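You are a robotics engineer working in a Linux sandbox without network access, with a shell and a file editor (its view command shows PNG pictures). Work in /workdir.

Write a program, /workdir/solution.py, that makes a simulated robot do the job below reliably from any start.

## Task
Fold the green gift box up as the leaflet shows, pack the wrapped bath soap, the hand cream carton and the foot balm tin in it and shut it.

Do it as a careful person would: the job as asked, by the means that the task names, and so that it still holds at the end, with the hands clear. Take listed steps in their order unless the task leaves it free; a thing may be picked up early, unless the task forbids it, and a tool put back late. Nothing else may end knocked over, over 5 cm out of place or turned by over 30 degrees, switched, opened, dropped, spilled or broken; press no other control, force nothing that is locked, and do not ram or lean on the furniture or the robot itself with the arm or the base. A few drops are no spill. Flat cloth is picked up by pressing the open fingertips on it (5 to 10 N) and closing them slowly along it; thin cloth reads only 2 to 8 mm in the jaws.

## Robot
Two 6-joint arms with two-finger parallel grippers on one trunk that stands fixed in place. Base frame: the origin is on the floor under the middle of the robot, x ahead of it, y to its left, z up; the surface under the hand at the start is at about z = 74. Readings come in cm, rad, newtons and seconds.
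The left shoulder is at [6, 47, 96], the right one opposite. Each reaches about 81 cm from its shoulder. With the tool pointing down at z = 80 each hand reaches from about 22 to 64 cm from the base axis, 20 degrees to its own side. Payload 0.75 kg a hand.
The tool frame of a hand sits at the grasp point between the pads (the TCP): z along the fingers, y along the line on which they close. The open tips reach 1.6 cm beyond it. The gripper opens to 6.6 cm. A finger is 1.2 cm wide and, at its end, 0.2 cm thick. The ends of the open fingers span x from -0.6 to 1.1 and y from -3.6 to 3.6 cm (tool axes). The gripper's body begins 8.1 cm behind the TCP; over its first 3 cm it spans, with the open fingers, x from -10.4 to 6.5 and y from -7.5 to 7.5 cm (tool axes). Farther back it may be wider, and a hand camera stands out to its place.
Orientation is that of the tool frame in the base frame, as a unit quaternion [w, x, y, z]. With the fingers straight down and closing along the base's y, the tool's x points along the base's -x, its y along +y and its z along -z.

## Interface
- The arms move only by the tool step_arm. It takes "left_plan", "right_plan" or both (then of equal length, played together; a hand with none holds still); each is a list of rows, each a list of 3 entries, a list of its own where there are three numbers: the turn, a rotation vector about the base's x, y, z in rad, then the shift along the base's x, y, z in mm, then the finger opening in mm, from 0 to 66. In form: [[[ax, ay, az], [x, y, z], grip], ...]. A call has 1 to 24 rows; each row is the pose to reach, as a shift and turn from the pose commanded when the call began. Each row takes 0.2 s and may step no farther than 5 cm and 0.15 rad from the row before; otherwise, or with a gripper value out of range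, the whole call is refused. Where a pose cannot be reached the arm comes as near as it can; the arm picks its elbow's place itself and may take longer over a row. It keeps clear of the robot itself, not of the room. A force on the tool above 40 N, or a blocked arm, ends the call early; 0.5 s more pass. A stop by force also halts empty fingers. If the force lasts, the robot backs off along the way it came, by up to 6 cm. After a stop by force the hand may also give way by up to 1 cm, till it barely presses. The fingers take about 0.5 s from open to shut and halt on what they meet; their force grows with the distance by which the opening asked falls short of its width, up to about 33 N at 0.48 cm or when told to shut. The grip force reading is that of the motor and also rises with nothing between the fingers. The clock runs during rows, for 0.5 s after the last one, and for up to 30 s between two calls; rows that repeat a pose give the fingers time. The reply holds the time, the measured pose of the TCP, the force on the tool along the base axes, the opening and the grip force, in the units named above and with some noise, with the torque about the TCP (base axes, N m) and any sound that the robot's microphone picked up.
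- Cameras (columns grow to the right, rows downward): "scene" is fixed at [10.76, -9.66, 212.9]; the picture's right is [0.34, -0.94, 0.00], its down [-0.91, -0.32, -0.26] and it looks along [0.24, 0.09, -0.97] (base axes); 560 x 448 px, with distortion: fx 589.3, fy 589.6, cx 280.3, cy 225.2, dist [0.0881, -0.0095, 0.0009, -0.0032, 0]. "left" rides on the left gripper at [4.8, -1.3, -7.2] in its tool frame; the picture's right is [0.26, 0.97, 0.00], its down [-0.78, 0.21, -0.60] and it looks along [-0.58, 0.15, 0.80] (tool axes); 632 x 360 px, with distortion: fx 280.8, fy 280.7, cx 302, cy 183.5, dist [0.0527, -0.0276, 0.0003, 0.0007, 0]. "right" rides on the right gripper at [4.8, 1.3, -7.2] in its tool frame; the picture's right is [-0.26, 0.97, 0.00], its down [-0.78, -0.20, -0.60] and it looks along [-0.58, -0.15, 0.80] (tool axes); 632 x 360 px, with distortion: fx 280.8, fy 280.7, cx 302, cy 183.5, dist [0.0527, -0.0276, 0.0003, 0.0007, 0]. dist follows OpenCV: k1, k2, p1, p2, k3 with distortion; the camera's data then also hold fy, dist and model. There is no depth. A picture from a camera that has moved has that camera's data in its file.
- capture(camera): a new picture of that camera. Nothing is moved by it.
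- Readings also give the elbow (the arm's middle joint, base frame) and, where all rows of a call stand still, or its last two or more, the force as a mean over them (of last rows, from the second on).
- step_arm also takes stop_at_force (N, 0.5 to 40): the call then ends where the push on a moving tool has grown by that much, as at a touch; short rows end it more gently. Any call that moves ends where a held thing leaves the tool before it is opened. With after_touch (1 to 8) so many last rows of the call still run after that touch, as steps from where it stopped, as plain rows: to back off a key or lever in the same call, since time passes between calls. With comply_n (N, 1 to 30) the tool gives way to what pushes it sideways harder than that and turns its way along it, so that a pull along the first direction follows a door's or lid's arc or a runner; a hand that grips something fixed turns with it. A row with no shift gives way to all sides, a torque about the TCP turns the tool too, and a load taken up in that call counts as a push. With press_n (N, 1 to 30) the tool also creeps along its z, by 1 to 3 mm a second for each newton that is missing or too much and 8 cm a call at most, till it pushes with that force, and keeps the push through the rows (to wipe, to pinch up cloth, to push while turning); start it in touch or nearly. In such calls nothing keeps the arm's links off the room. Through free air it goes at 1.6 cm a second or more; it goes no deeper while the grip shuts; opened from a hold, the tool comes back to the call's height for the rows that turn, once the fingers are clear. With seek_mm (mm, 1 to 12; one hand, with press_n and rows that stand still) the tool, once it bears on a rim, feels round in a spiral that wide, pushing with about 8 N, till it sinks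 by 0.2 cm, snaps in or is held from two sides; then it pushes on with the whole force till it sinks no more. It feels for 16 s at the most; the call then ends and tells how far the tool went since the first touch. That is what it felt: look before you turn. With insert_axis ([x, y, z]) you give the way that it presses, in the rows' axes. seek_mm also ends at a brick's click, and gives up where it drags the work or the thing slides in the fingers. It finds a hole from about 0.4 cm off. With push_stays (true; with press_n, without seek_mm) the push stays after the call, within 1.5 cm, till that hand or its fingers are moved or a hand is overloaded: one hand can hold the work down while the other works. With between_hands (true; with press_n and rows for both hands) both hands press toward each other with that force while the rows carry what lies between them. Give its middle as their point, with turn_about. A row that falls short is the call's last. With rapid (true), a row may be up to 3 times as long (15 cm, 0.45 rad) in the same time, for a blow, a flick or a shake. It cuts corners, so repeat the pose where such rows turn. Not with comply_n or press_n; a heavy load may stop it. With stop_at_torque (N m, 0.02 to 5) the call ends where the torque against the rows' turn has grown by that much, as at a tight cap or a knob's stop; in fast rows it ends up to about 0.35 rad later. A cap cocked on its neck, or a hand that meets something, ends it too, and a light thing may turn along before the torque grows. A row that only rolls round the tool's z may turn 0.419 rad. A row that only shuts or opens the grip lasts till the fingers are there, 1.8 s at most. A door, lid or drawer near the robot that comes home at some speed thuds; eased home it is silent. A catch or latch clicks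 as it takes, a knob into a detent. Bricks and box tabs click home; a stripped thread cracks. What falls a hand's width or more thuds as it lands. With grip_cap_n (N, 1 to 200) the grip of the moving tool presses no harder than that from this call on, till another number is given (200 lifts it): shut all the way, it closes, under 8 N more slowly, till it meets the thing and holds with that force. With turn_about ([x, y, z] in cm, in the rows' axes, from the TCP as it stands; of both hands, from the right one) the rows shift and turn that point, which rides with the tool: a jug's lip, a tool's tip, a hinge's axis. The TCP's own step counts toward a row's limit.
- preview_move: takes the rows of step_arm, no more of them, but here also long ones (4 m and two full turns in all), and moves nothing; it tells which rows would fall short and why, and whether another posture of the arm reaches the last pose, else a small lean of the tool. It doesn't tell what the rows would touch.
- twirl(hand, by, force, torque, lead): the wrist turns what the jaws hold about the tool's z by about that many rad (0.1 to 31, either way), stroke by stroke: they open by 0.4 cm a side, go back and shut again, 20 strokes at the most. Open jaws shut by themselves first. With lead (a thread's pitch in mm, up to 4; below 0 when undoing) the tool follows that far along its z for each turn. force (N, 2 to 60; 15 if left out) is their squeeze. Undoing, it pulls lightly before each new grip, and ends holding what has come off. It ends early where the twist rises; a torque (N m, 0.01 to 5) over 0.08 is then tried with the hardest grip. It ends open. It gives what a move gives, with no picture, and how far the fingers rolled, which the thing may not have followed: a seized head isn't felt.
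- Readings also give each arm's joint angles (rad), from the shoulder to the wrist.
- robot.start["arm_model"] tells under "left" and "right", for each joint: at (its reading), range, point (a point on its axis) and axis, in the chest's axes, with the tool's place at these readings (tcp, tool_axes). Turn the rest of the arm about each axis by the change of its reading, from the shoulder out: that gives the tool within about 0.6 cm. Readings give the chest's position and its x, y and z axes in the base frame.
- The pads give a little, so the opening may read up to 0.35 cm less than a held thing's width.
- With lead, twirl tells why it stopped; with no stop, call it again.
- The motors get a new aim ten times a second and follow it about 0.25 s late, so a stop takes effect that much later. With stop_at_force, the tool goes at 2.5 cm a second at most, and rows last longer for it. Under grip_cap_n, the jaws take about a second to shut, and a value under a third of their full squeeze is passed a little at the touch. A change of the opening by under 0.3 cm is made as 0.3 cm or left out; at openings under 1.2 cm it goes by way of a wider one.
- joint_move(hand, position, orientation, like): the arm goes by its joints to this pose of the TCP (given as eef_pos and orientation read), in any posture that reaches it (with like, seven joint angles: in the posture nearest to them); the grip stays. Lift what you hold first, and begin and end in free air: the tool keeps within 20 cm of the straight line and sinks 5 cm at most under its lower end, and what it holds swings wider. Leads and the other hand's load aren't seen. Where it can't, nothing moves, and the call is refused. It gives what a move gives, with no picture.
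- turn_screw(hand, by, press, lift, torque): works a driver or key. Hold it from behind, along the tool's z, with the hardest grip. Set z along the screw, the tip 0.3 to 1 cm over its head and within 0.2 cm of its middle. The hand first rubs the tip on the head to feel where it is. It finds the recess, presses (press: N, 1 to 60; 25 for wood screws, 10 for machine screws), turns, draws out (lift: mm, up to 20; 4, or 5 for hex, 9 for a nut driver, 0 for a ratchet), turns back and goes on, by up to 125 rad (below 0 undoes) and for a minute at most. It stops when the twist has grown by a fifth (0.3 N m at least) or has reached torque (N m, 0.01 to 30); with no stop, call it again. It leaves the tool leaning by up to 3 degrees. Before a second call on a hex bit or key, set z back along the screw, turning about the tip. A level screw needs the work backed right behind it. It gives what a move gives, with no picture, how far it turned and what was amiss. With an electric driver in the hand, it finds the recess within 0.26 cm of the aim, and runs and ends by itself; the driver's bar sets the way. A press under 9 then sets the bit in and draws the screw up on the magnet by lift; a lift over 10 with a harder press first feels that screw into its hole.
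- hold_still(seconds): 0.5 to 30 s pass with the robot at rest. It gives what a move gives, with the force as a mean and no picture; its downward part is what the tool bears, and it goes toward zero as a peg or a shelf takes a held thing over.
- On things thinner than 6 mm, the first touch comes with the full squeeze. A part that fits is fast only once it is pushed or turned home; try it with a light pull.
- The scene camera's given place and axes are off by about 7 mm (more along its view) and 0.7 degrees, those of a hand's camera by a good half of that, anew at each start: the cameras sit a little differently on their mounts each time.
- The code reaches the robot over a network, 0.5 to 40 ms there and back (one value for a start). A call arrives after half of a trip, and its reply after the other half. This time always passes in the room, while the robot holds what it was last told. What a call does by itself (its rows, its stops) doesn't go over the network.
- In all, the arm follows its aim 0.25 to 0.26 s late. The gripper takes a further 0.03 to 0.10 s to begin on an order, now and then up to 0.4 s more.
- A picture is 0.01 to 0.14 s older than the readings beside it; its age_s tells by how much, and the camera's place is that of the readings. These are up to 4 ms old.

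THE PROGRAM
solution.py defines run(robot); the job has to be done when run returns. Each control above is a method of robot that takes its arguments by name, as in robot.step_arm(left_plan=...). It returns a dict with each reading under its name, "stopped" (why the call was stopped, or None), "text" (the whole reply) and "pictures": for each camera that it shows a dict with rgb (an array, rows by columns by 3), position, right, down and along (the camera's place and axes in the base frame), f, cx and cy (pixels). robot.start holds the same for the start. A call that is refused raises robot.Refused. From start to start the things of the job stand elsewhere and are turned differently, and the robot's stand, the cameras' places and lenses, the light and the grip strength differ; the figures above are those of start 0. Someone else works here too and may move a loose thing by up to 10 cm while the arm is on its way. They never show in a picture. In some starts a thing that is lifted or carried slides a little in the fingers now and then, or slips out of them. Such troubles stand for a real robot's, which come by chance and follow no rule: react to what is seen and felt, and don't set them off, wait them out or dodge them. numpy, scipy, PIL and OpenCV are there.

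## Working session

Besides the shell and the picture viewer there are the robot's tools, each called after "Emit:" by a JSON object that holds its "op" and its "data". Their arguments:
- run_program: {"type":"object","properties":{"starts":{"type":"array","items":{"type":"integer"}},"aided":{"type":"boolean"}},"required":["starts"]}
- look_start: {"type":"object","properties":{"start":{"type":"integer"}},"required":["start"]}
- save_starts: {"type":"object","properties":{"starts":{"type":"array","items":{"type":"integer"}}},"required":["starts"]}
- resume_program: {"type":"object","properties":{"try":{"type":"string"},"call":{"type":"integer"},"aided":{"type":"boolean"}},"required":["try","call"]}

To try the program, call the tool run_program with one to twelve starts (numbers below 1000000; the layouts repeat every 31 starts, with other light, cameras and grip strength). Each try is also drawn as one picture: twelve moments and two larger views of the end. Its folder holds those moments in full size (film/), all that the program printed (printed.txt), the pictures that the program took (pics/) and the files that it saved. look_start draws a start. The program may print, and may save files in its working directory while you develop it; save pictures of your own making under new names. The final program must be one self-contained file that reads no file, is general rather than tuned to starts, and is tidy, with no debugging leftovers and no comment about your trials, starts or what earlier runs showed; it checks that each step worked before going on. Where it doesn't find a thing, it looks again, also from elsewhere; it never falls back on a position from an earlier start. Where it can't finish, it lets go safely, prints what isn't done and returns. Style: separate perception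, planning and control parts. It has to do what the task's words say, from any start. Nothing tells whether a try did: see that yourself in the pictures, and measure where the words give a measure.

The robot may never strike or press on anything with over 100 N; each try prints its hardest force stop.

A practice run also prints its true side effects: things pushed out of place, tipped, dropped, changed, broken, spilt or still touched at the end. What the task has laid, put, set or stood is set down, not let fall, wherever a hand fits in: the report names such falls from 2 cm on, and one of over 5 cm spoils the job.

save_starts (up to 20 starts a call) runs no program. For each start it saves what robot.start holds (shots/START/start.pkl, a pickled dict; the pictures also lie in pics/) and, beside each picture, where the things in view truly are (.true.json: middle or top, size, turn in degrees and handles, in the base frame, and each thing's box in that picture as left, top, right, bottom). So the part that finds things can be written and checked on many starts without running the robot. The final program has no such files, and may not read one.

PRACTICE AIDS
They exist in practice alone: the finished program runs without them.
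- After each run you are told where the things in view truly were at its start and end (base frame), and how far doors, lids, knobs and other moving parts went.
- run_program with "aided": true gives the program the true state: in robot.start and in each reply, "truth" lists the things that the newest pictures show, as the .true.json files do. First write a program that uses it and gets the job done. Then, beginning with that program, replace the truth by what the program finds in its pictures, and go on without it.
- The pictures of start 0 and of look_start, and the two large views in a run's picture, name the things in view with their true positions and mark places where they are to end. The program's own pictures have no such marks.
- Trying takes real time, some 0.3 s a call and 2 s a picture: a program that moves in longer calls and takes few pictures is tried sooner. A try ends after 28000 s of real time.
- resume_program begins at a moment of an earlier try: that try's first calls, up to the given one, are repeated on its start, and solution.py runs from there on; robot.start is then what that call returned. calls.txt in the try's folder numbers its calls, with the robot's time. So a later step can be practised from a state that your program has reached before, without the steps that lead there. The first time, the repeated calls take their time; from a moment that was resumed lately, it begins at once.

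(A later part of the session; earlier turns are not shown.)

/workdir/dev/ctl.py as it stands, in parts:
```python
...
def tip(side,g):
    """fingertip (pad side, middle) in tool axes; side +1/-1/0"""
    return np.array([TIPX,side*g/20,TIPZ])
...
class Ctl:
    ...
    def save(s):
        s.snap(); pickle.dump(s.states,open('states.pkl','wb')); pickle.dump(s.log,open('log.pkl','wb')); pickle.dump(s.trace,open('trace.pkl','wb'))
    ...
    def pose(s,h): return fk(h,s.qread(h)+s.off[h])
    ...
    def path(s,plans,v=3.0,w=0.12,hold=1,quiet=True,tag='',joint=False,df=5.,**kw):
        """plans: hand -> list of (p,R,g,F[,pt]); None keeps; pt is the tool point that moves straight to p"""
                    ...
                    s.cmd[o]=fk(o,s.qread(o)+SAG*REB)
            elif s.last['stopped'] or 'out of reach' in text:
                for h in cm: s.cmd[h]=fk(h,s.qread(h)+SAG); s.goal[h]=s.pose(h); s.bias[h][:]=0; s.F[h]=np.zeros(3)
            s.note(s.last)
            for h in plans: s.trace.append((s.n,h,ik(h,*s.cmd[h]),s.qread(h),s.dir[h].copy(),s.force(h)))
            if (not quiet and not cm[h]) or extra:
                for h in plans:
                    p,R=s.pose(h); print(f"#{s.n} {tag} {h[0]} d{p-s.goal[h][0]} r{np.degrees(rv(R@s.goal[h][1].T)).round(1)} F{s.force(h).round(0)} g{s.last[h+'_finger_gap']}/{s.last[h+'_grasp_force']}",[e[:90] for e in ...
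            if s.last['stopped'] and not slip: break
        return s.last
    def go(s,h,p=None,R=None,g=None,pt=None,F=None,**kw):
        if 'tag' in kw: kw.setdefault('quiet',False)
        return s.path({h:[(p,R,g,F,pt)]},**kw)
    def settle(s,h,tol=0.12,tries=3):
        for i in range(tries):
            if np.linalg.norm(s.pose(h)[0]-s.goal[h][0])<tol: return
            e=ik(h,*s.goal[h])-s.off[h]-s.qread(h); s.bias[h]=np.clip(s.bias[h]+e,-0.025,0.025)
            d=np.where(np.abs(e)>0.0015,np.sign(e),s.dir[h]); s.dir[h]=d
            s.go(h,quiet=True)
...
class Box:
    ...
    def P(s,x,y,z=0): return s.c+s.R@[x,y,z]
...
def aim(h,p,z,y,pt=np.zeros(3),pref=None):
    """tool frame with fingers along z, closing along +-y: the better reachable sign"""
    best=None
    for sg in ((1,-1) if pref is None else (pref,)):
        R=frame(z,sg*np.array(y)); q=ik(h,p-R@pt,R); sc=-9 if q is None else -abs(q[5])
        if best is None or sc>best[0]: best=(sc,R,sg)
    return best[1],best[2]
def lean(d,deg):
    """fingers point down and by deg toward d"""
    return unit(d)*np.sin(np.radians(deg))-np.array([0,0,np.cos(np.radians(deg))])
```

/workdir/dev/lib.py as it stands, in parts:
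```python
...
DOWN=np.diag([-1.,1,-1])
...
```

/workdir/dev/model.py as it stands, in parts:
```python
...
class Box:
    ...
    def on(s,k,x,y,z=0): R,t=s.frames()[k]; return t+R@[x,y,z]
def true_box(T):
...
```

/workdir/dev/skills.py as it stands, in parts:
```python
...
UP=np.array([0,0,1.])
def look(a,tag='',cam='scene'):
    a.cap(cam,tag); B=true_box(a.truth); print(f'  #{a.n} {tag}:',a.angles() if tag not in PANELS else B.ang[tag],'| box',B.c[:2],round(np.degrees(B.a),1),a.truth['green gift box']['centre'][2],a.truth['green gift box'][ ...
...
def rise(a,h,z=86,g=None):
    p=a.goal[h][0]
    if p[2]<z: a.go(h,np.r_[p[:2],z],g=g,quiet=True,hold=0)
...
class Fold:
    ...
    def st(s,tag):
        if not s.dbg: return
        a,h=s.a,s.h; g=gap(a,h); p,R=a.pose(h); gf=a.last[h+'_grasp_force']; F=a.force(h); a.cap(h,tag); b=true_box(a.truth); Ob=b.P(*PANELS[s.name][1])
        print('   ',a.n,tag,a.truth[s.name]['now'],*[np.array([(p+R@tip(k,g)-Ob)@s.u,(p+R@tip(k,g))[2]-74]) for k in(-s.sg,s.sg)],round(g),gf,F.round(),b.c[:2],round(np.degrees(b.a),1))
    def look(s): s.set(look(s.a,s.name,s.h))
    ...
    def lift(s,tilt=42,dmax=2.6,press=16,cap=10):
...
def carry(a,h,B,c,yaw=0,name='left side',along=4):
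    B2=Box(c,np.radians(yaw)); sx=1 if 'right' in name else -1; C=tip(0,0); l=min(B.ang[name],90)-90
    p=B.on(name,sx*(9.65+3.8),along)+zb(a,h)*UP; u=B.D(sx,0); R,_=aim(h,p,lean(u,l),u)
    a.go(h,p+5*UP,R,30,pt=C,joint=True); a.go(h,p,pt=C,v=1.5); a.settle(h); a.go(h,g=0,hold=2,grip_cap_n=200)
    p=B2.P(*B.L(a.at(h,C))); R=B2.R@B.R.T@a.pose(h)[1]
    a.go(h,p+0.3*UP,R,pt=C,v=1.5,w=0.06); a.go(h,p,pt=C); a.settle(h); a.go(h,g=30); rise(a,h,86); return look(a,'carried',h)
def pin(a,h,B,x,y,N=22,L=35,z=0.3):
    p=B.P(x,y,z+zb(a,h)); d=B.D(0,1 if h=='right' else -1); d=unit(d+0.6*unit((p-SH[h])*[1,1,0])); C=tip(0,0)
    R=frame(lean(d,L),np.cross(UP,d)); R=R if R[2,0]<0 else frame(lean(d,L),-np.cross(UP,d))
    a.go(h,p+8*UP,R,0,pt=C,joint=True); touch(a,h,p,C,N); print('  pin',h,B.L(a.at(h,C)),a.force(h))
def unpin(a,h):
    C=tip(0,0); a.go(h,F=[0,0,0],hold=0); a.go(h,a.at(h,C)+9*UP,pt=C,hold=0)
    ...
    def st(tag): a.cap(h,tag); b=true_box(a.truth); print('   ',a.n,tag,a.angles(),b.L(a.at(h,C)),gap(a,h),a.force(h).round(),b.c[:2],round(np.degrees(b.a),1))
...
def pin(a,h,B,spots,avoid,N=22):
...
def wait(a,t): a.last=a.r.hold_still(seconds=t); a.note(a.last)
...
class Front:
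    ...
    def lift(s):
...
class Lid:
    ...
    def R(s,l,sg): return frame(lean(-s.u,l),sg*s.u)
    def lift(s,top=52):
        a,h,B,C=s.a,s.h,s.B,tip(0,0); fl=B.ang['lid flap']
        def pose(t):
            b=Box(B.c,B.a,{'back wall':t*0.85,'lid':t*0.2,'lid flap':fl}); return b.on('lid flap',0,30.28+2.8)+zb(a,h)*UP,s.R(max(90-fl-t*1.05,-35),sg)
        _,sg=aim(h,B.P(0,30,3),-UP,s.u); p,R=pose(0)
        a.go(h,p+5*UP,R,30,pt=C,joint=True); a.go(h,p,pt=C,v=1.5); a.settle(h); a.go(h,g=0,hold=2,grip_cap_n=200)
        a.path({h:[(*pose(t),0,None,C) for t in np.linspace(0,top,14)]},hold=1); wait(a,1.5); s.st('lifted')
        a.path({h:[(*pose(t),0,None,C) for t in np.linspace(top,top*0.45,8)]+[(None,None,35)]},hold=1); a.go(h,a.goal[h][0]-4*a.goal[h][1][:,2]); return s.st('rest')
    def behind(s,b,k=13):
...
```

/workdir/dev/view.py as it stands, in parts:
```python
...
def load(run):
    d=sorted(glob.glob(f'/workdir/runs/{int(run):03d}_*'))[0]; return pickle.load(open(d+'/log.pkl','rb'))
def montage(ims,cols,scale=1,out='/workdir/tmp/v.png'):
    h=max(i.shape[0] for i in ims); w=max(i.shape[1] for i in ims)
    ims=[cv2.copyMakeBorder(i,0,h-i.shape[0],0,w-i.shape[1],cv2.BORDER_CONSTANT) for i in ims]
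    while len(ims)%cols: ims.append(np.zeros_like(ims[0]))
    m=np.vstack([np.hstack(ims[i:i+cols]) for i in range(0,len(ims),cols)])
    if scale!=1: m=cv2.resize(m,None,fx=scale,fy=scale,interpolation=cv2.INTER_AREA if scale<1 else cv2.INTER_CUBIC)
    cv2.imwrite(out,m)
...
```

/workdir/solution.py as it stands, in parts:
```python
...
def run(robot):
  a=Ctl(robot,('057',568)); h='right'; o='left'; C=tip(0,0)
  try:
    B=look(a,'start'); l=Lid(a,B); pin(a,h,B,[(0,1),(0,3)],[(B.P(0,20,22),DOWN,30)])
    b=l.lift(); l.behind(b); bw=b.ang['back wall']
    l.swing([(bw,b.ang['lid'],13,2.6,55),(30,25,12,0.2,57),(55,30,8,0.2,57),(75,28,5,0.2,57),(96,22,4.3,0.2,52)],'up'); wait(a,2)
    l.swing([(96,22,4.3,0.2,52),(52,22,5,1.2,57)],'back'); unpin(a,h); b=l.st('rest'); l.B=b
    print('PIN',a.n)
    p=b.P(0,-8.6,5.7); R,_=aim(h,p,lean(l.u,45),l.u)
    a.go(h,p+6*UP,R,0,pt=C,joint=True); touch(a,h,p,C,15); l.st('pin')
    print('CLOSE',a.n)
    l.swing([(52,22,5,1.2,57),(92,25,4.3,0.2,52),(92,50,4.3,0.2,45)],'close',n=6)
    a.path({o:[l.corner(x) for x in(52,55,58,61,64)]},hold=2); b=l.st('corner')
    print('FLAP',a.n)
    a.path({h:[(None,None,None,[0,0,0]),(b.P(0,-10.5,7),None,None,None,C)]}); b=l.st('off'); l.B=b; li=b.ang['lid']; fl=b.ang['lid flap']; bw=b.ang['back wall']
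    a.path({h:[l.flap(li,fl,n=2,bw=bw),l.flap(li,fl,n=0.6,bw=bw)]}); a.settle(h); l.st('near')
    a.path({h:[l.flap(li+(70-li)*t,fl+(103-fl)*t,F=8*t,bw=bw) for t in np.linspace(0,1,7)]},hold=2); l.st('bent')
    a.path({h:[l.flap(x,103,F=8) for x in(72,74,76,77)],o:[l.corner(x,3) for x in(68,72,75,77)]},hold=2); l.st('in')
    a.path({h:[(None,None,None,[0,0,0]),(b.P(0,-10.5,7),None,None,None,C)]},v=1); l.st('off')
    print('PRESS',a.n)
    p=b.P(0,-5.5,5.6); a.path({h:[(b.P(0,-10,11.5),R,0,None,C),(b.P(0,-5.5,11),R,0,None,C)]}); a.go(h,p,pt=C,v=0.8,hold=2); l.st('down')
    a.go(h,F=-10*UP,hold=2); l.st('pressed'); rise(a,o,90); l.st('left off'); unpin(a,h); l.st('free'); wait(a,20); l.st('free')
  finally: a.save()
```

```bash
cd /workdir; head -12 runs/062_start26/printed.txt | cut -c1-260; sed -n 566,590p runs/062_start26/calls.txt | cut -c1-220
```

```text
  #569 start: fw=90? iw=97? lbe=91 lfe=90? llw=92 ls=89 lf=77 rbe=90 rfe=90? rlw=87 rs=89 wt=82 | box [37.   1.3] 2.3 74.2 0
  pin right (0, 1, 0, 30, 90, np.float64(16.4)) [-0.02  1.04  0.92] [ 3.2  2.5 28.4]
    582 lifted [38.5, 14.7, 71.9, 91.7, 87.4] [19.9 20.3] ([20.6, 19.2], [-2.0, 7.0, 1.0]) ([0.9, 0.8], [1.0, -0.0, 31.0]) [36.9  1.3] 3.0 0
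    585 rest [8.9, -1.9, 76.4, 91.7, 87.4] [30.6  7.5] ([27.0, 15.6], [0.0, -0.0, -2.0]) ([0.8, 0.7], [-0.0, -0.0, 31.0]) [36.9  1.3] 3.1 0
#588  l d[0. 0. 0.] r[0. 0. 0.] F[-1. -1.  2.] g0.0/0.2 ['stopped in row 6 (left hand): the force on the tool passed its limit at 44 N (the readings']
    589 behind [8.9, -1.9, 76.4, 91.7, 87.4] [30.6  7.5] ([29.3, 1.2], [-1.0, -1.0, 2.0]) ([0.8, 0.7], [-1.0, -1.0, 1.0]) [36.9  1.3] 3.1 0
    591 up [39.4, 10.5, 76.2, 91.7, 87.4] [20.6 19.7] ([21.2, 12.9], [-1.0, 1.0, -3.0]) ([1.0, 0.8], [-1.0, -2.0, 3.0]) [37.3  0.7] 3.5 0
    593 up [64.1, 9.3, 76.1, 91.6, 87.4] [11.7 22.9] ([13.5, 12.5], [-3.0, 3.0, 1.0]) ([1.2, 0.9], [-1.0, -3.0, 4.0]) [37.3  0.6] 3.5 0
    595 up [79.8, 7.9, 76.1, 91.6, 87.4] [ 5.8 23. ] ([10.0, 10.2], [-3.0, 4.0, 2.0]) ([1.2, 0.9], [-0.0, -3.0, 3.0]) [37.3  0.6] 3.5 0
    597 up [90.5, 15.9, 76.1, 91.6, 87.4] [-0.6 20.9] ([7.6, 9.4], [-3.0, 6.0, 2.0]) ([1.2, 0.9], [-1.0, -3.0, 3.0]) [37.4  0.6] 3.2 0
    600 back [55.3, 5.4, 76.1, 91.6, 87.4] [16.3 21.9] ([15.1, 9.0], [1.0, -1.0, 3.0]) ([1.3, 0.9], [0.0, -2.0, 2.0]) [37.4  0.6] 3.1 0
    603 rest [52.3, 4.9, 76.1, 91.6, 87.4] [17.6 21.4] ([15.8, 9.0], [1.0, 0.0, 2.0]) ([6.5, 18.4], [-1.0, 1.0, -2.0]) [37.5  0. ] 3.3 0
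566 867.0 s step_arm
567 867.0 s capture
568 868.1 s step_arm
569 868.1 s capture
570 872.5 s step_arm
571 873.8 s step_arm
572 874.7 s step_arm
573 875.7 s step_arm
574 876.6 s step_arm
575 878.7 s step_arm
576 882.2 s step_arm
577 883.8 s step_arm
578 884.7 s step_arm
579 886.0 s step_arm
580 889.5 s step_arm
581 891.6 s hold_still
582 891.6 s capture
583 894.3 s step_arm
584 895.4 s step_arm
585 895.4 s capture
586 899.0 s step_arm
587 900.5 s step_arm
588 902.2 s step_arm
589 902.3 s capture
590 904.6 s step_arm
```

```bash
cd /workdir; python3 - <<'E'
s=open('dev/ctl.py').read()
s=s.replace("            if s.last['stopped'] and not slip: break","            if s.last['stopped'] and not slip: s.save(); raise RuntimeError('stopped')")
open('dev/ctl.py','w').write(s)
s=open('dev/skills.py').read()
s=s.replace("def lift(s,top=52):","def lift(s,top=66):").replace("a.go(h,p,pt=C,v=1.5); a.settle(h); a.go(h,g=0,hold=2,grip_cap_n=200)\n        a.path({h:[(*pose(t)","a.go(h,p,pt=C,v=1.5); a.settle(h); a.go(h,g=0,hold=5,grip_cap_n=11)\n        a.path({h:[(*pose(t)").replace("b.on('lid flap',0,30.28+2.8)","b.on('lid flap',0,30.28+3.0)").replace("a.go(h,a.goal[h][0]-4*a.goal[h][1][:,2]); return s.st('rest')","a.go(h,a.goal[h][0]-4*a.goal[h][1][:,2],grip_cap_n=200); return s.st('rest')")
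open('dev/skills.py','w').write(s)
s=open('solution.py').read()
s=s.replace("a=Ctl(robot,('057',568))","a=Ctl(robot,('062',575))").replace("B=look(a,'start'); l=Lid(a,B); pin(a,h,B,[(0,1),(0,3)],[(B.P(0,20,22),DOWN,30)])","B=look(a,'start'); l=Lid(a,B)").replace("(30,25,12,0.2,57),(55,30,8,0.2,57),(75,28,5,0.2,57),(96,22,4.3,0.2,52)],'up')","(50,10,12,0.2,57),(70,12,8,0.2,57),(85,15,5,0.2,57),(96,15,4.3,0.2,52)],'up')").replace("(96,22,4.3,0.2,52),(52,22,5,1.2,57)],'back'","(96,15,4.3,0.2,52),(52,8,5,1.5,57)],'back'").replace("(52,22,5,1.2,57),(92,25","(52,8,5,1.5,57),(92,20")
open('solution.py','w').write(s)
E
cat solution.py | head -12
```

```text
import sys; sys.path.insert(0,'/workdir/dev')
from skills import *
def run(robot):
  a=Ctl(robot,('062',575)); h='right'; o='left'; C=tip(0,0)
  try:
    B=look(a,'start'); l=Lid(a,B)
    b=l.lift(); l.behind(b); bw=b.ang['back wall']
    l.swing([(bw,b.ang['lid'],13,2.6,55),(50,10,12,0.2,57),(70,12,8,0.2,57),(85,15,5,0.2,57),(96,15,4.3,0.2,52)],'up'); wait(a,2)
    l.swing([(96,15,4.3,0.2,52),(52,8,5,1.5,57)],'back'); unpin(a,h); b=l.st('rest'); l.B=b
    print('PIN',a.n)
    p=b.P(0,-8.6,5.7); R,_=aim(h,p,lean(l.u,45),l.u)
    a.go(h,p+6*UP,R,0,pt=C,joint=True); touch(a,h,p,C,15); l.st('pin')
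```

Emit:
{"op": "resume_program", "data": {"try": "062_start26", "call": 575, "aided": true}}

```text
start 26: the program ran to its end; ended at 977 s after 68 calls; force stops 0; side effects: gb box flap is still touched; picture: runs/063_start26/film.png
truly, at the start (base frame, cm): green gift box middle [43.5, 16.5, 74.1], turned 0.0 degrees; wrapped bath soap middle [48.9, -17.0, 75.1], turned -152.0 degrees; green gift box inside top [43.5, 16.7, 74.3], turned 0.0 degrees; hand cream carton middle [35.0, -32.4, 75.1], turned 73.0 degrees; foot balm tin middle [38.2, -21.6, 75.1], turned 2.0 degrees; green gift box left front ear middle [31.2, 5.3, 74.1], turned to -0.0 degrees (shut 90.0, open 0.0); green gift box left side middle [31.2, 16.6, 74.1], turned to 0.0 degrees (shut 90.0, open 0.0); green gift box front wall middle [43.5, 5.2, 74.1], turned to -0.0 degrees (shut 90.0, open 0.0); green gift box wall top middle [43.4, 2.2, 74.1], turned to -0.0 degrees (shut 90.0, open 0.0); green gift box inner wall middle [43.4, -0.8, 74.1], turned to -0.0 degrees (shut 90.0, open 0.0); green gift box left back ear middle [31.3, 27.9, 74.1], turned to 0.0 degrees (shut 90.0, open 0.0); green gift box back wall middle [43.6, 27.8, 74.1], turned to -0.0 degrees (shut 90.0, open 0.0); green gift box right front ear middle [55.8, 5.1, 74.1], turned to -0.0 degrees (shut 90.0, open 0.0); green gift box right side middle [55.9, 16.4, 74.1], turned to 0.0 degrees (shut 90.0, open 0.0); green gift box right back ear middle [55.9, 27.7, 74.1], turned to 0.0 degrees (shut 90.0, open 0.0); green gift box left lid wing middle [32.5, 39.1, 74.1], turned to 0.0 degrees (shut 90.0, open 0.0)
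truly, at the end (base frame, cm): green gift box middle [36.9, 1.1, 74.1], turned 2.0 degrees; wrapped bath soap middle [51.6, -31.6, 75.1], turned -90.0 degrees; green gift box inside top [36.9, 1.3, 74.3], turned 2.0 degrees; hand cream carton middle [35.0, -32.4, 75.1], turned 73.0 degrees; green gift box lid flap middle [37.1, -4.9, 89.5], turned to 25.0 degrees (shut 90.0, open 0.0); green gift box lid middle [36.8, 3.9, 84.2], turned to 61.0 degrees (shut 90.0, open 0.0); green gift box wall top middle [37.2, -7.2, 79.5], turned to 82.0 degrees (shut 90.0, open 0.0); green gift box back wall middle [36.6, 10.1, 76.8], turned to 82.7 degrees (shut 90.0, open 0.0); green gift box right lid wing middle [46.2, 2.7, 82.8], turned to 87.4 degrees (shut 90.0, open 0.0); green gift box left lid wing middle [27.7, 2.0, 82.8], turned to 91.6 degrees (shut 90.0, open 0.0); green gift box inner wall middle [37.2, -6.9, 76.9], turned to 97.2 degrees (shut 90.0, open 0.0); green gift box front wall middle [37.2, -7.6, 76.8], turned to 89.5 degrees (shut 90.0, open 0.0); green gift box right back ear middle [43.4, 9.7, 76.8], turned to 89.1 degrees (shut 90.0, open 0.0); green gift box right side middle [46.6, 1.5, 76.8], turned to 89.1 degrees (shut 90.0, open 0.0); green gift box left side middle [27.2, 0.8, 76.8], turned to 89.1 degrees (shut 90.0, open 0.0); leaflet middle [77.2, 19.2, 87.3], turned -92.0 degrees
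truly, parts that move: green gift box left front ear turns from 90 (shut) to 0 (open) degrees: -0 at the start, -0 to -0 on the way, -0 at the end; green gift box left side turns from 90 (shut) to 0 (open) degrees: 0 at the start, 0 to 89.2 on the way, 89.1 at the end; green gift box front wall turns from 90 (shut) to 0 (open) degrees: -0 at the start, -0 to 90.5 on the way, 89.5 at the end; green gift box wall top turns from 90 (shut) to 0 (open) degrees: -0 at the start, -0 to 82.1 on the way, 82 at the end; green gift box inner wall turns from 90 (shut) to 0 (open) degrees: -0 at the start, -0 to 97.3 on the way, 97.2 at the end; green gift box left back ear turns from 90 (shut) to 0 (open) degrees: 0 at the start, 0 to 91.3 on the way, 91.2 at the end; green gift box back wall turns from 90 (shut) to 0 (open) degrees: -0 at the start, -1 to 90.5 on the way, 82.7 at the end; green gift box right front ear turns from 90 (shut) to 0 (open) degrees: -0 at the start, -0 to -0 on the way, -0 at the end
 [ 2.  21.4] ([9.1, 10.6], [-3.0, 3.0, 2.0]) ([0.8, 0.7], [-0.0, -1.0, 31.0]) [36.9  1.3] 3.0 1
    600 up [84.3, 30.8, 72.6, 91.6, 87.4] [-2.3 19.6] ([7.3, 9.8], [-3.0, 4.0, 2.0]) ([0.8, 0.7], [1.0, -0.0, 31.0]) [36.9  1.3] 3.0 0
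    603 back [43.7, 17.3, 72.6, 91.6, 87.4] [17.2 21.4] ([16.1, 8.3], [1.0, -1.0, 1.0]) ([0.8, 0.7], [1.0, -0.0, 30.0]) [36.9  1.3] 3.0 0
    606 rest [43.3, 17.9, 72.6, 91.6, 87.4] [17.2 21.4] ([16.1, 8.2], [1.0, -0.0, 2.0]) ([1.3, 10.1], [0.0, 0.0, -2.0]) [37.   1.4] 3.1 0
PIN 606
    612 pin [42.8, 17.5, 72.6, 91.6, 87.4] [17.5 21.3] ([16.3, 8.2], [1.0, 0.0, 3.0]) ([-8.4, 5.7], [0.0, -1.0, 18.0]) [37.   1.2] 3.2 0
CLOSE 612
    614 close [85.6, 22.9, 72.6, 91.6, 87.4] [-0.7 20.8] ([7.9, 9.6], [-3.0, 4.0, 2.0]) ([-8.4, 5.7], [1.0, -1.0, 20.0]) [37.   1.2] 3.2 0
    616 close [90.5, 42.5, 72.6, 91.6, 87.4] [-6.7 15.4] ([5.9, 8.7], [-3.0, 5.0, 3.0]) ([-8.4, 5.7], [-2.0, -3.0, 21.0]) [37.   1.2] 3.3 0
    618 corner [90.5, 52.8, 72.5, 91.6, 87.4] [-8.2 12.5] ([7.3, 6.7], [-3.0, 3.0, 5.0]) ([-8.4, 5.7], [-2.0, -2.0, 20.0]) [37.   1.2] 3.3 0
FLAP 618
    620 off [90.5, 53.5, 72.5, 91.6, 87.4] [-8.3 12.3] ([7.2, 6.6], [-3.0, 3.0, 4.0]) ([-10.5, 6.9], [3.0, 2.0, -3.0]) [37.   1.2] 3.3 0
    625 near [90.5, 54.0, 72.5, 91.6, 87.4] [-8.3 12.2] ([7.2, 6.6], [-3.0, 3.0, 4.0]) ([-7.6, 13.8], [-4.0, -2.0, 1.0]) [37.   1.2] 3.2 0
    627 bent [90.5, 58.6, 98.5, 91.6, 87.4] [-7.1  9.6] ([6.8, 6.4], [-1.0, 2.0, 3.0]) ([-6.7, 8.5], [-3.0, -3.0, 2.0]) [36.9  1.6] 2.7 0
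    629 in [90.5, 65.0, 105.9, 91.6, 87.4] [-6.9  7.7] ([6.7, 6.2], [-5.0, 7.0, 12.0]) ([-6.6, 6.6], [-1.0, -4.0, -0.0]) [36.9  1.4] 2.0 0
    631 off [89.7, 72.2, 77.0, 91.6, 87.4] [-9.2  6.6] ([6.8, 5.7], [-1.0, 2.0, 5.0]) ([-10.8, 7.1], [4.0, 2.0, -3.0]) [36.9  1.4] 2.1 0
PRESS 631
    634 down [89.9, 88.0, 17.8, 91.6, 87.9] [-12.1   4.8] ([6.8, 5.4], [-1.0, 1.0, 1.0]) ([-5.5, 6.3], [-3.0, -3.0, 10.0]) [36.9  1.4] 2.3 0
    636 pressed [89.5, 89.2, 0.3, 91.6, 87.9] [-12.2   5.9] ([6.8, 5.4], [-1.0, 1.0, 1.0]) ([-5.5, 6.0], [-0.0, 0.0, 15.0]) [36.9  1.4] 2.2 0
    638 left off [89.5, 89.3, -3.2, 91.6, 87.9] [-12.2   6.1] ([7.4, 13.8], [0.0, 0.0, -3.0]) ([-5.5, 6.0], [1.0, 1.0, 14.0]) [36.9  1.4] 2.2 0
    641 free [83.1, 62.5, 24.3, 91.6, 87.4] [-8.7 15.4] ([7.7, 13.9], [-0.0, 0.0, -3.0]) ([-5.1, 15.2], [-0.0, -0.0, -2.0]) [36.9  1.1] 2.0 0
    643 free [82.7, 61.0, 25.0, 91.6, 87.4] [-8.3 16. ] ([7.5, 14.4], [1.0, -0.0, -2.0]) ([-4.9, 15.6], [1.0, 0.0, -2.0]) [36.9  1.1] 2.0 0
```

```bash
cd /workdir; cat > solution.py <<'E'
import sys; sys.path.insert(0,'/workdir/dev')
from skills import *
def run(robot):
  a=Ctl(robot,('063',625)); h='right'; o='left'; C=tip(0,0)
  try:
    B=b=true_box(a.truth); l=Lid(a,B); _,l.sg=aim(o,B.P(0,20,10),lean(-l.u,55),l.u); R=a.goal[h][1]; li=b.ang['lid']; fl=b.ang['lid flap']
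    a.path({h:[l.flap(li+3*t,fl+(108-fl)*t,r=2.7,F=9*t) for t in np.linspace(0,1,7)]},hold=2); l.st('bent')
    for x in (60,65,70,74,77):
      a.path({h:[l.flap(x,106,r=2.7,F=9)],o:[l.corner(x,9)]},hold=2,v=0.5); b=l.st('in')
    print('OFF',a.n)
    a.path({o:[l.corner(80,12)]},hold=2,v=0.5); b=l.st('in')
    a.path({h:[(None,None,None,[0,0,0]),(b.P(0,-10.5,7),None,None,None,C)]},v=1); b=l.st('off')
    if b.ang['lid flap']<85: return
    print('PRESS',a.n)
    p=b.P(0,-5.5,5.6); a.path({h:[(b.P(0,-10,11.5),R,0,None,C),(b.P(0,-5.5,11),R,0,None,C)]}); a.go(h,p,pt=C,v=0.8,hold=2); l.st('down')
    a.go(h,F=-10*UP,hold=2); l.st('pressed'); a.go(o,F=[0,0,0],g=66); rise(a,o,90); l.st('left off'); unpin(a,h); l.st('free'); wait(a,20); l.st('free')
  finally: a.save()
E
```

```text
(no output)
```

Emit:
{"op": "resume_program", "data": {"try": "063_start26", "call": 625, "aided": true}}

```text
start 26: the program ran to its end; ended at 985 s after 29 calls; force stops 0; side effects: none; picture: runs/064_start26/film.png
truly, at the start (base frame, cm): green gift box middle [43.5, 16.5, 74.1], turned 0.0 degrees; wrapped bath soap middle [48.9, -17.0, 75.1], turned -152.0 degrees; green gift box inside top [43.5, 16.7, 74.3], turned 0.0 degrees; hand cream carton middle [35.0, -32.4, 75.1], turned 73.0 degrees; foot balm tin middle [38.2, -21.6, 75.1], turned 2.0 degrees; green gift box left front ear middle [31.2, 5.3, 74.1], turned to -0.0 degrees (shut 90.0, open 0.0); green gift box left side middle [31.2, 16.6, 74.1], turned to 0.0 degrees (shut 90.0, open 0.0); green gift box front wall middle [43.5, 5.2, 74.1], turned to -0.0 degrees (shut 90.0, open 0.0); green gift box wall top middle [43.4, 2.2, 74.1], turned to -0.0 degrees (shut 90.0, open 0.0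); green gift box inner wall middle [43.4, -0.8, 74.1], turned to -0.0 degrees (shut 90.0, open 0.0); green gift box left back ear middle [31.3, 27.9, 74.1], turned to 0.0 degrees (shut 90.0, open 0.0); green gift box back wall middle [43.6, 27.8, 74.1], turned to -0.0 degrees (shut 90.0, open 0.0); green gift box right front ear middle [55.8, 5.1, 74.1], turned to -0.0 degrees (shut 90.0, open 0.0); green gift box right side middle [55.9, 16.4, 74.1], turned to 0.0 degrees (shut 90.0, open 0.0); green gift box right back ear middle [55.9, 27.7, 74.1], turned to 0.0 degrees (shut 90.0, open 0.0); green gift box left lid wing middle [32.5, 39.1, 74.1], turned to 0.0 degrees (shut 90.0, open 0.0)
truly, at the end (base frame, cm): green gift box middle [36.5, 2.0, 74.1], turned 3.0 degrees; wrapped bath soap middle [51.6, -31.6, 75.1], turned -90.0 degrees; green gift box inside top [36.5, 2.2, 74.3], turned 3.0 degrees; hand cream carton middle [35.0, -32.4, 75.1], turned 73.0 degrees; green gift box wall top middle [37.0, -6.3, 79.5], turned to 82.0 degrees (shut 90.0, open 0.0); green gift box lid middle [36.5, 2.7, 79.1], turned to 94.1 degrees (shut 90.0, open 0.0); green gift box inner wall middle [37.0, -6.0, 76.9], turned to 97.2 degrees (shut 90.0, open 0.0); green gift box front wall middle [37.0, -6.7, 76.8], turned to 89.5 degrees (shut 90.0, open 0.0); green gift box lid flap middle [36.9, -5.5, 76.6], turned to 85.7 degrees (shut 90.0, open 0.0); green gift box back wall middle [36.0, 10.7, 76.8], turned to 88.2 degrees (shut 90.0, open 0.0); green gift box right front ear middle [43.7, -6.0, 76.8], turned to 89.6 degrees (shut 90.0, open 0.0); green gift box right back ear middle [42.8, 10.7, 76.8], turned to 90.3 degrees (shut 90.0, open 0.0); green gift box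 left back ear middle [29.4, 9.9, 76.8], turned to 90.3 degrees (shut 90.0, open 0.0); green gift box right lid wing middle [45.8, 2.9, 77.0], turned to 88.1 degrees (shut 90.0, open 0.0); green gift box left lid wing middle [27.3, 1.9, 77.0], turned to 89.9 degrees (shut 90.0, open 0.0); green gift box right side middle [46.2, 2.5, 76.8], turned to 89.7 degrees (shut 90.0, open 0.0)
truly, parts that move: green gift box left front ear turns from 90 (shut) to 0 (open) degrees: -0 at the start, -0 to -0 on the way, -0 at the end; green gift box left side turns from 90 (shut) to 0 (open) degrees: 0 at the start, 0 to 89.7 on the way, 89.7 at the end; green gift box front wall turns from 90 (shut) to 0 (open) degrees: -0 at the start, -0 to 90.5 on the way, 89.5 at the end; green gift box wall top turns from 90 (shut) to 0 (open) degrees: -0 at the start, -0 to 82.1 on the way, 82 at the end; green gift box inner wall turns from 90 (shut) to 0 (open) degrees: -0 at the start, -0 to 97.3 on the way, 97.2 at the end; green gift box left back ear turns from 90 (shut) to 0 (open) degrees: 0 at the start, 0 to 91.3 on the way, 90.3 at the end; green gift box back wall turns from 90 (shut) to 0 (open) degrees: -0 at the start, -1 to 90.5 on the way, 88.2 at the end; green gift box right front ear turns from 90 (shut) to 0 (open) degrees: -0 at the start, -0 to 90.7 on the way, 89.6 at the end
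    627 bent [90.5, 54.1, 121.1, 91.6, 87.4] [-5.  10.3] ([7.2, 6.6], [-2.0, 4.0, 5.0]) ([-5.0, 12.4], [-3.0, -6.0, 2.0]) [37.   1.2] 3.2 0
    629 in [84.4, 64.3, 122.1, 91.6, 87.4] [-4.7  9.3] ([7.6, 6.2], [0.0, 2.0, 10.0]) ([-4.9, 11.9], [-0.0, -3.0, 1.0]) [37.   1.2] 3.3 0
    631 in [84.9, 70.0, 123.0, 90.7, 87.3] [-5.   7.8] ([7.5, 6.0], [-1.0, 3.0, 11.0]) ([-5.4, 10.7], [1.0, -3.0, 1.0]) [37.   1.3] 3.2 1
    633 in [86.0, 76.4, 124.2, 90.0, 87.4] [-5.2  6. ] ([7.5, 5.7], [-1.0, 3.0, 11.0]) ([-5.7, 9.2], [1.0, -3.0, 1.0]) [37.   1.3] 3.1 3
    635 in [86.5, 80.7, 124.2, 89.9, 87.5] [-5.3  4.8] ([7.3, 5.5], [-1.0, 3.0, 11.0]) ([-6.0, 8.1], [1.0, -3.0, 1.0]) [37.   1.4] 3.1 4
    637 in [86.9, 83.9, 124.2, 89.9, 87.6] [-5.2  3.9] ([7.3, 5.3], [-1.0, 4.0, 11.0]) ([-6.1, 7.2], [1.0, -3.0, 0.0]) [36.9  1.5] 2.8 4
OFF 637
    639 in [86.8, 83.5, 125.5, 89.9, 87.6] [-5.1  4.1] ([7.2, 5.3], [-2.0, 5.0, 15.0]) ([-6.3, 7.0], [-0.0, -3.0, 0.0]) [36.9  1.5] 2.8 2
    641 off [87.6, 92.2, 87.5, 89.9, 87.9] [-7.7  0.9] ([6.9, 4.5], [2.0, 0.0, 5.0]) ([-11.0, 7.1], [2.0, 3.0, -3.0]) [36.6  1.9] 3.1 0
PRESS 641
    644 down [87.7, 93.6, 86.2, 89.9, 88.0] [-7.7  0.5] ([6.8, 4.4], [2.0, -1.0, 4.0]) ([-5.6, 5.4], [-1.0, -1.0, 2.0]) [36.5  2. ] 3.1 0
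    646 pressed [88.1, 94.3, 85.6, 89.9, 88.1] [-7.6  0.2] ([6.8, 4.3], [2.0, -1.0, 6.0]) ([-5.7, 5.1], [1.0, 2.0, 8.0]) [36.5  2. ] 3.1 0
    649 left off [88.2, 94.1, 85.7, 89.9, 88.1] [-7.7  0.2] ([6.3, 14.4], [0.0, 1.0, -3.0]) ([-5.7, 5.1], [0.0, 1.0, 9.0]) [36.5  2. ] 3.1 0
    652 free [88.2, 94.1, 85.7, 89.9, 88.1] [-7.7  0.2] ([6.4, 14.5], [1.0, 0.0, -2.0]) ([-5.6, 14.4], [1.0, 0.0, -3.0]) [36.5  2. ] 3.2 0
    654 free [88.2, 94.1, 85.7, 89.9, 88.1] [-7.7  0.2] ([6.1, 15.0], [1.0, -0.0, -2.0]) ([-5.4, 15.0], [0.0, 0.0, -2.0]) [36.5  2. ] 3.1 0
```

```bash
cd /workdir; for r in 056 057 058 059 063 064; do d=$(ls -d runs/${r}*); echo $d $(stat -c %Y $d/solution.py) $(stat -c %Y $d/states.pkl) $(stat -c %Y $d/film.png) $(ls $d/pics | wc -l); tail -1 $d/calls.txt; done; df -h /workdir | tail -1; du -sh runs; ls -la --time-style=full-iso runs/063_start26/pics | head -12
```

```text
runs/056_start26 1798310913 1798310996 0 64
554 845.1 s capture
runs/057_start26 1798311188 1798311296 0 28
614 942.3 s capture
runs/058_start26 1798311522 1798311582 0 34
651 984.5 s capture
runs/059_start26 1798311796 1798311841 0 26
668 1048.5 s capture
runs/063_start26 1798312108 1798312157 0 48
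643 976.8 s capture
runs/064_start26 1798312222 1798312262 0 28
654 984.7 s capture
/dev/vda        252G  2.7G   79G   4% /
1.2G	runs
total 7892
drwxr-xr-x 2 agent agent   4096 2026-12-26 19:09:17.142044590 +0000 .
drwxr-xr-x 4 agent agent   4096 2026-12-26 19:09:33.007669427 +0000 ..
-rw-r--r-- 1 agent agent    274 1970-01-01 00:00:00.000000000 +0000 649_scene.json
-rw-r--r-- 1 agent agent 331004 1970-01-01 00:00:00.000000000 +0000 649_scene.png
-rw-r--r-- 1 agent agent    274 1970-01-01 00:00:00.000000000 +0000 658_scene.json
-rw-r--r-- 1 agent agent 330817 1970-01-01 00:00:00.000000000 +0000 658_scene.png
-rw-r--r-- 1 agent agent    274 1970-01-01 00:00:00.000000000 +0000 661_scene.json
-rw-r--r-- 1 agent agent 330136 1970-01-01 00:00:00.000000000 +0000 661_scene.png
-rw-r--r-- 1 agent agent    274 1970-01-01 00:00:00.000000000 +0000 665_scene.json
-rw-r--r-- 1 agent agent 331729 1970-01-01 00:00:00.000000000 +0000 665_scene.png
-rw-r--r-- 1 agent agent    274 1970-01-01 00:00:00.000000000 +0000 667_scene.json
```

View /workdir/tmp/scenes0.png

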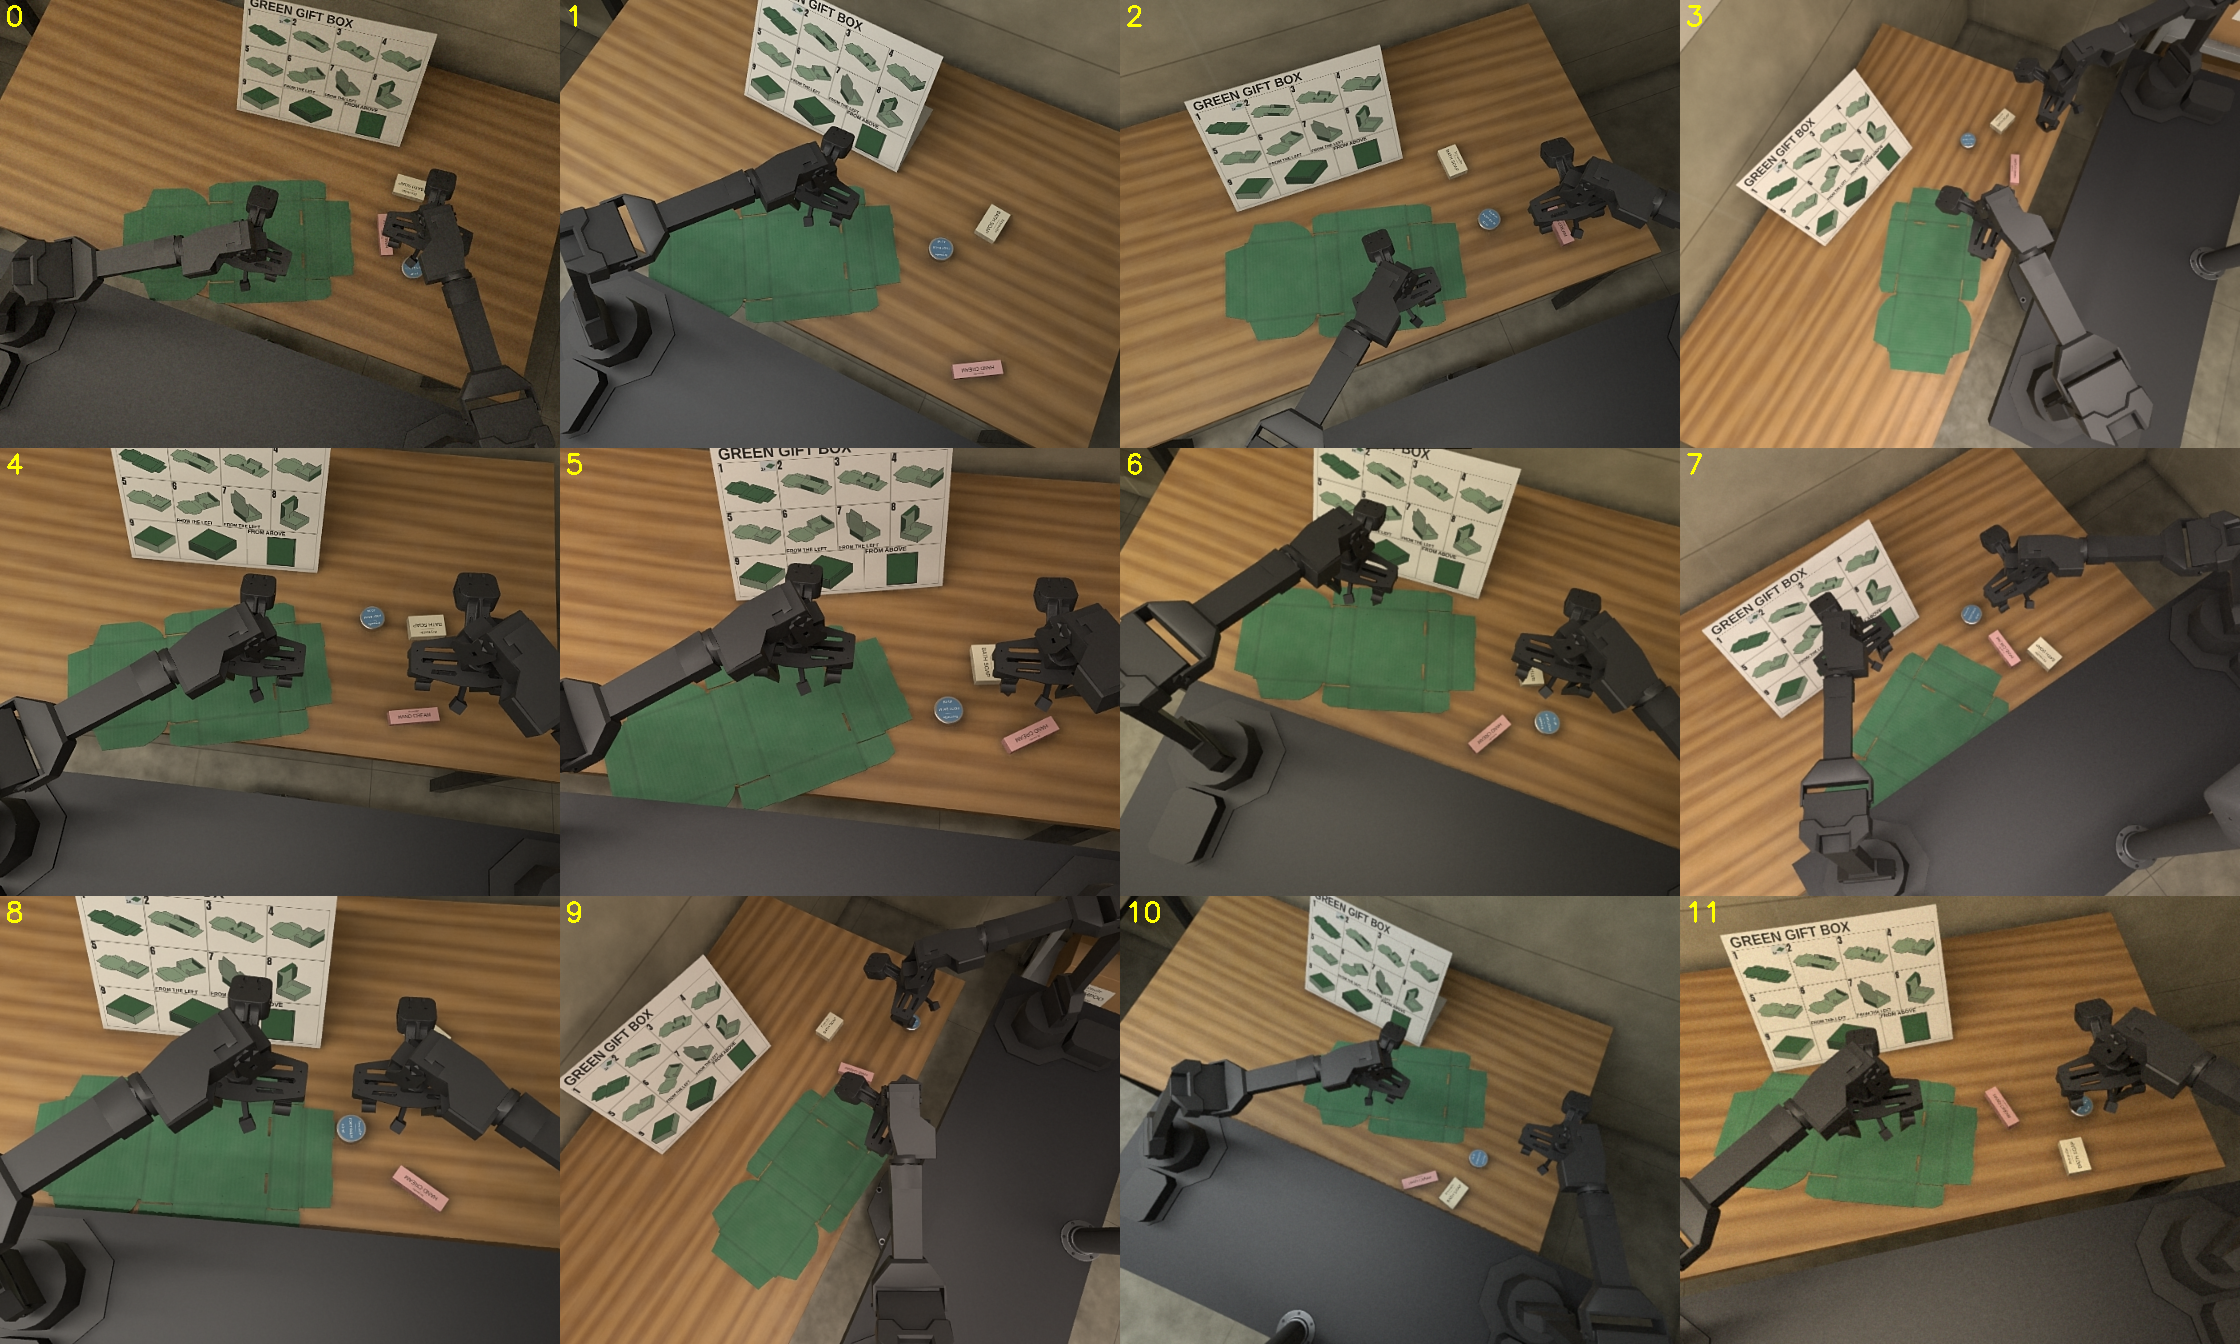

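```bash
cd /workdir; python3 - <<'E'
import sys; sys.path.insert(0,'dev')
from view import *
ims=[]
for r,idx in [(30,None),(45,None),(56,None),(54,None)]:
    L=load(r); print(r,[(i,e['tag'][:8],e['cam'][0]) for i,e in enumerate(L)])
E
python3 - <<'E'
import json,glob
zs=set()
for f in sorted(glob.glob('/workdir/shots/*/pics/*scene.true.json')):
    T=json.load(open(f)); T=T if isinstance(T,list) else T.get('things',T)
    zs|={t['centre'][2] for t in T if t['name']=='green gift box'}
print(zs)
E
```

```text
30 [(0, 'shut', 'l'), (1, 'tilt', 'l'), (2, 'left sid', 'l'), (3, 'shut', 'l'), (4, 'tilt', 'l'), (5, 'left sid', 'l'), (6, 'shut', 'l'), (7, 'tilt', 'l'), (8, 'left sid', 'l'), (9, 'shut', 'l'), (10, 'tilt', 'l'), (11, 'left sid', 'l'), (12, 'shut', 'l'), (13, 'arc', 'l'), (14, 'loose', 'l'), (15, 'end', 'l'), (16, 'left sid', 'l'), (17, 'shut', 'l'), (18, 'tilt', 'l'), (19, 'right si', 'l'), (20, 'shut', 'l'), (21, 'tilt', 'l'), (22, 'right si', 'l'), (23, 'shut', 'l'), (24, 'tilt', 'l'), (25, 'right si', 'l'), (26, 'shut', 'l'), (27, 'tilt', 'l'), (28, 'right si', 'l'), (29, 'shut', 'l'), (30, 'arc', 'l'), (31, 'loose', 'l'), (32, 'end', 'l'), (33, 'right si', 'l'), (34, 'shut', 'l'), (35, 'tilt', 'l')]
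45 [(0, 'start', 's'), (1, 'moved', 's'), (2, 'carried', 'l'), (3, 'end', 'r'), (4, 'right fr', 'r'), (5, 'end', 'r'), (6, 'left fro', 'r'), (7, 'end', 'l'), (8, 'right ba', 'l'), (9, 'end', 'l'), (10, 'left bac', 'l'), (11, 'end', 's')]
56 [(0, 'shut', 'l'), (1, 'top', 'l'), (2, 'right li', 'l'), (3, 'shut', 'l'), (4, 'top', 'l'), (5, 'right li', 'l'), (6, 'shut', 'l'), (7, 'top', 'l'), (8, 'right li', 'l'), (9, 'shut', 'l'), (10, 'top', 'l'), (11, 'right li', 'l'), (12, 'shut', 'l'), (13, 'top', 'l'), (14, 'left lid', 'l'), (15, 'shut', 'l'), (16, 'top', 'l'), (17, 'left lid', 'l'), (18, 'shut', 'l'), (19, 'top', 'l'), (20, 'left lid', 'l'), (21, 'shut', 'l'), (22, 'top', 'l'), (23, 'lid flap', 'l'), (24, 'shut', 'l'), (25, 'top', 'l'), (26, 'lid flap', 'l'), (27, 'shut', 'l'), (28, 'top', 'l'), (29, 'lid flap', 'l'), (30, 'end', 's')]
54 [(0, 'top', 'r'), (1, 'top', 'r'), (2, 'top', 'r'), (3, 'top', 'r'), (4, 'ease', 'r'), (5, 'again', 'r'), (6, 'open', 'r'), (7, 'free', 'r'), (8, 'free', 'r')]
{74.1}
```

```bash
cd /workdir; python3 - <<'E'
import sys; sys.path.insert(0,'dev')
from view import *
ims=[]
for r,idx in [(30,[2,8,16]),(45,[4,8,11]),(56,[5,20,30]),(54,[7]),(63,[-8]),(64,[-1])]:
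    L=load(r)
    for i in idx:
        e=L[i]; im=e['pic']['rgb'][:,:,::-1]
        if e['cam']!='scene': im=im[::-1,::-1]
        else: im=im[44:404]
        im=im.copy(); cv2.putText(im,f"{r}/{i} {e['tag']}",(4,18),0,0.6,(0,255,255),2); ims.append(im)
montage(ims,3)
E
```

```text
(no output)
```

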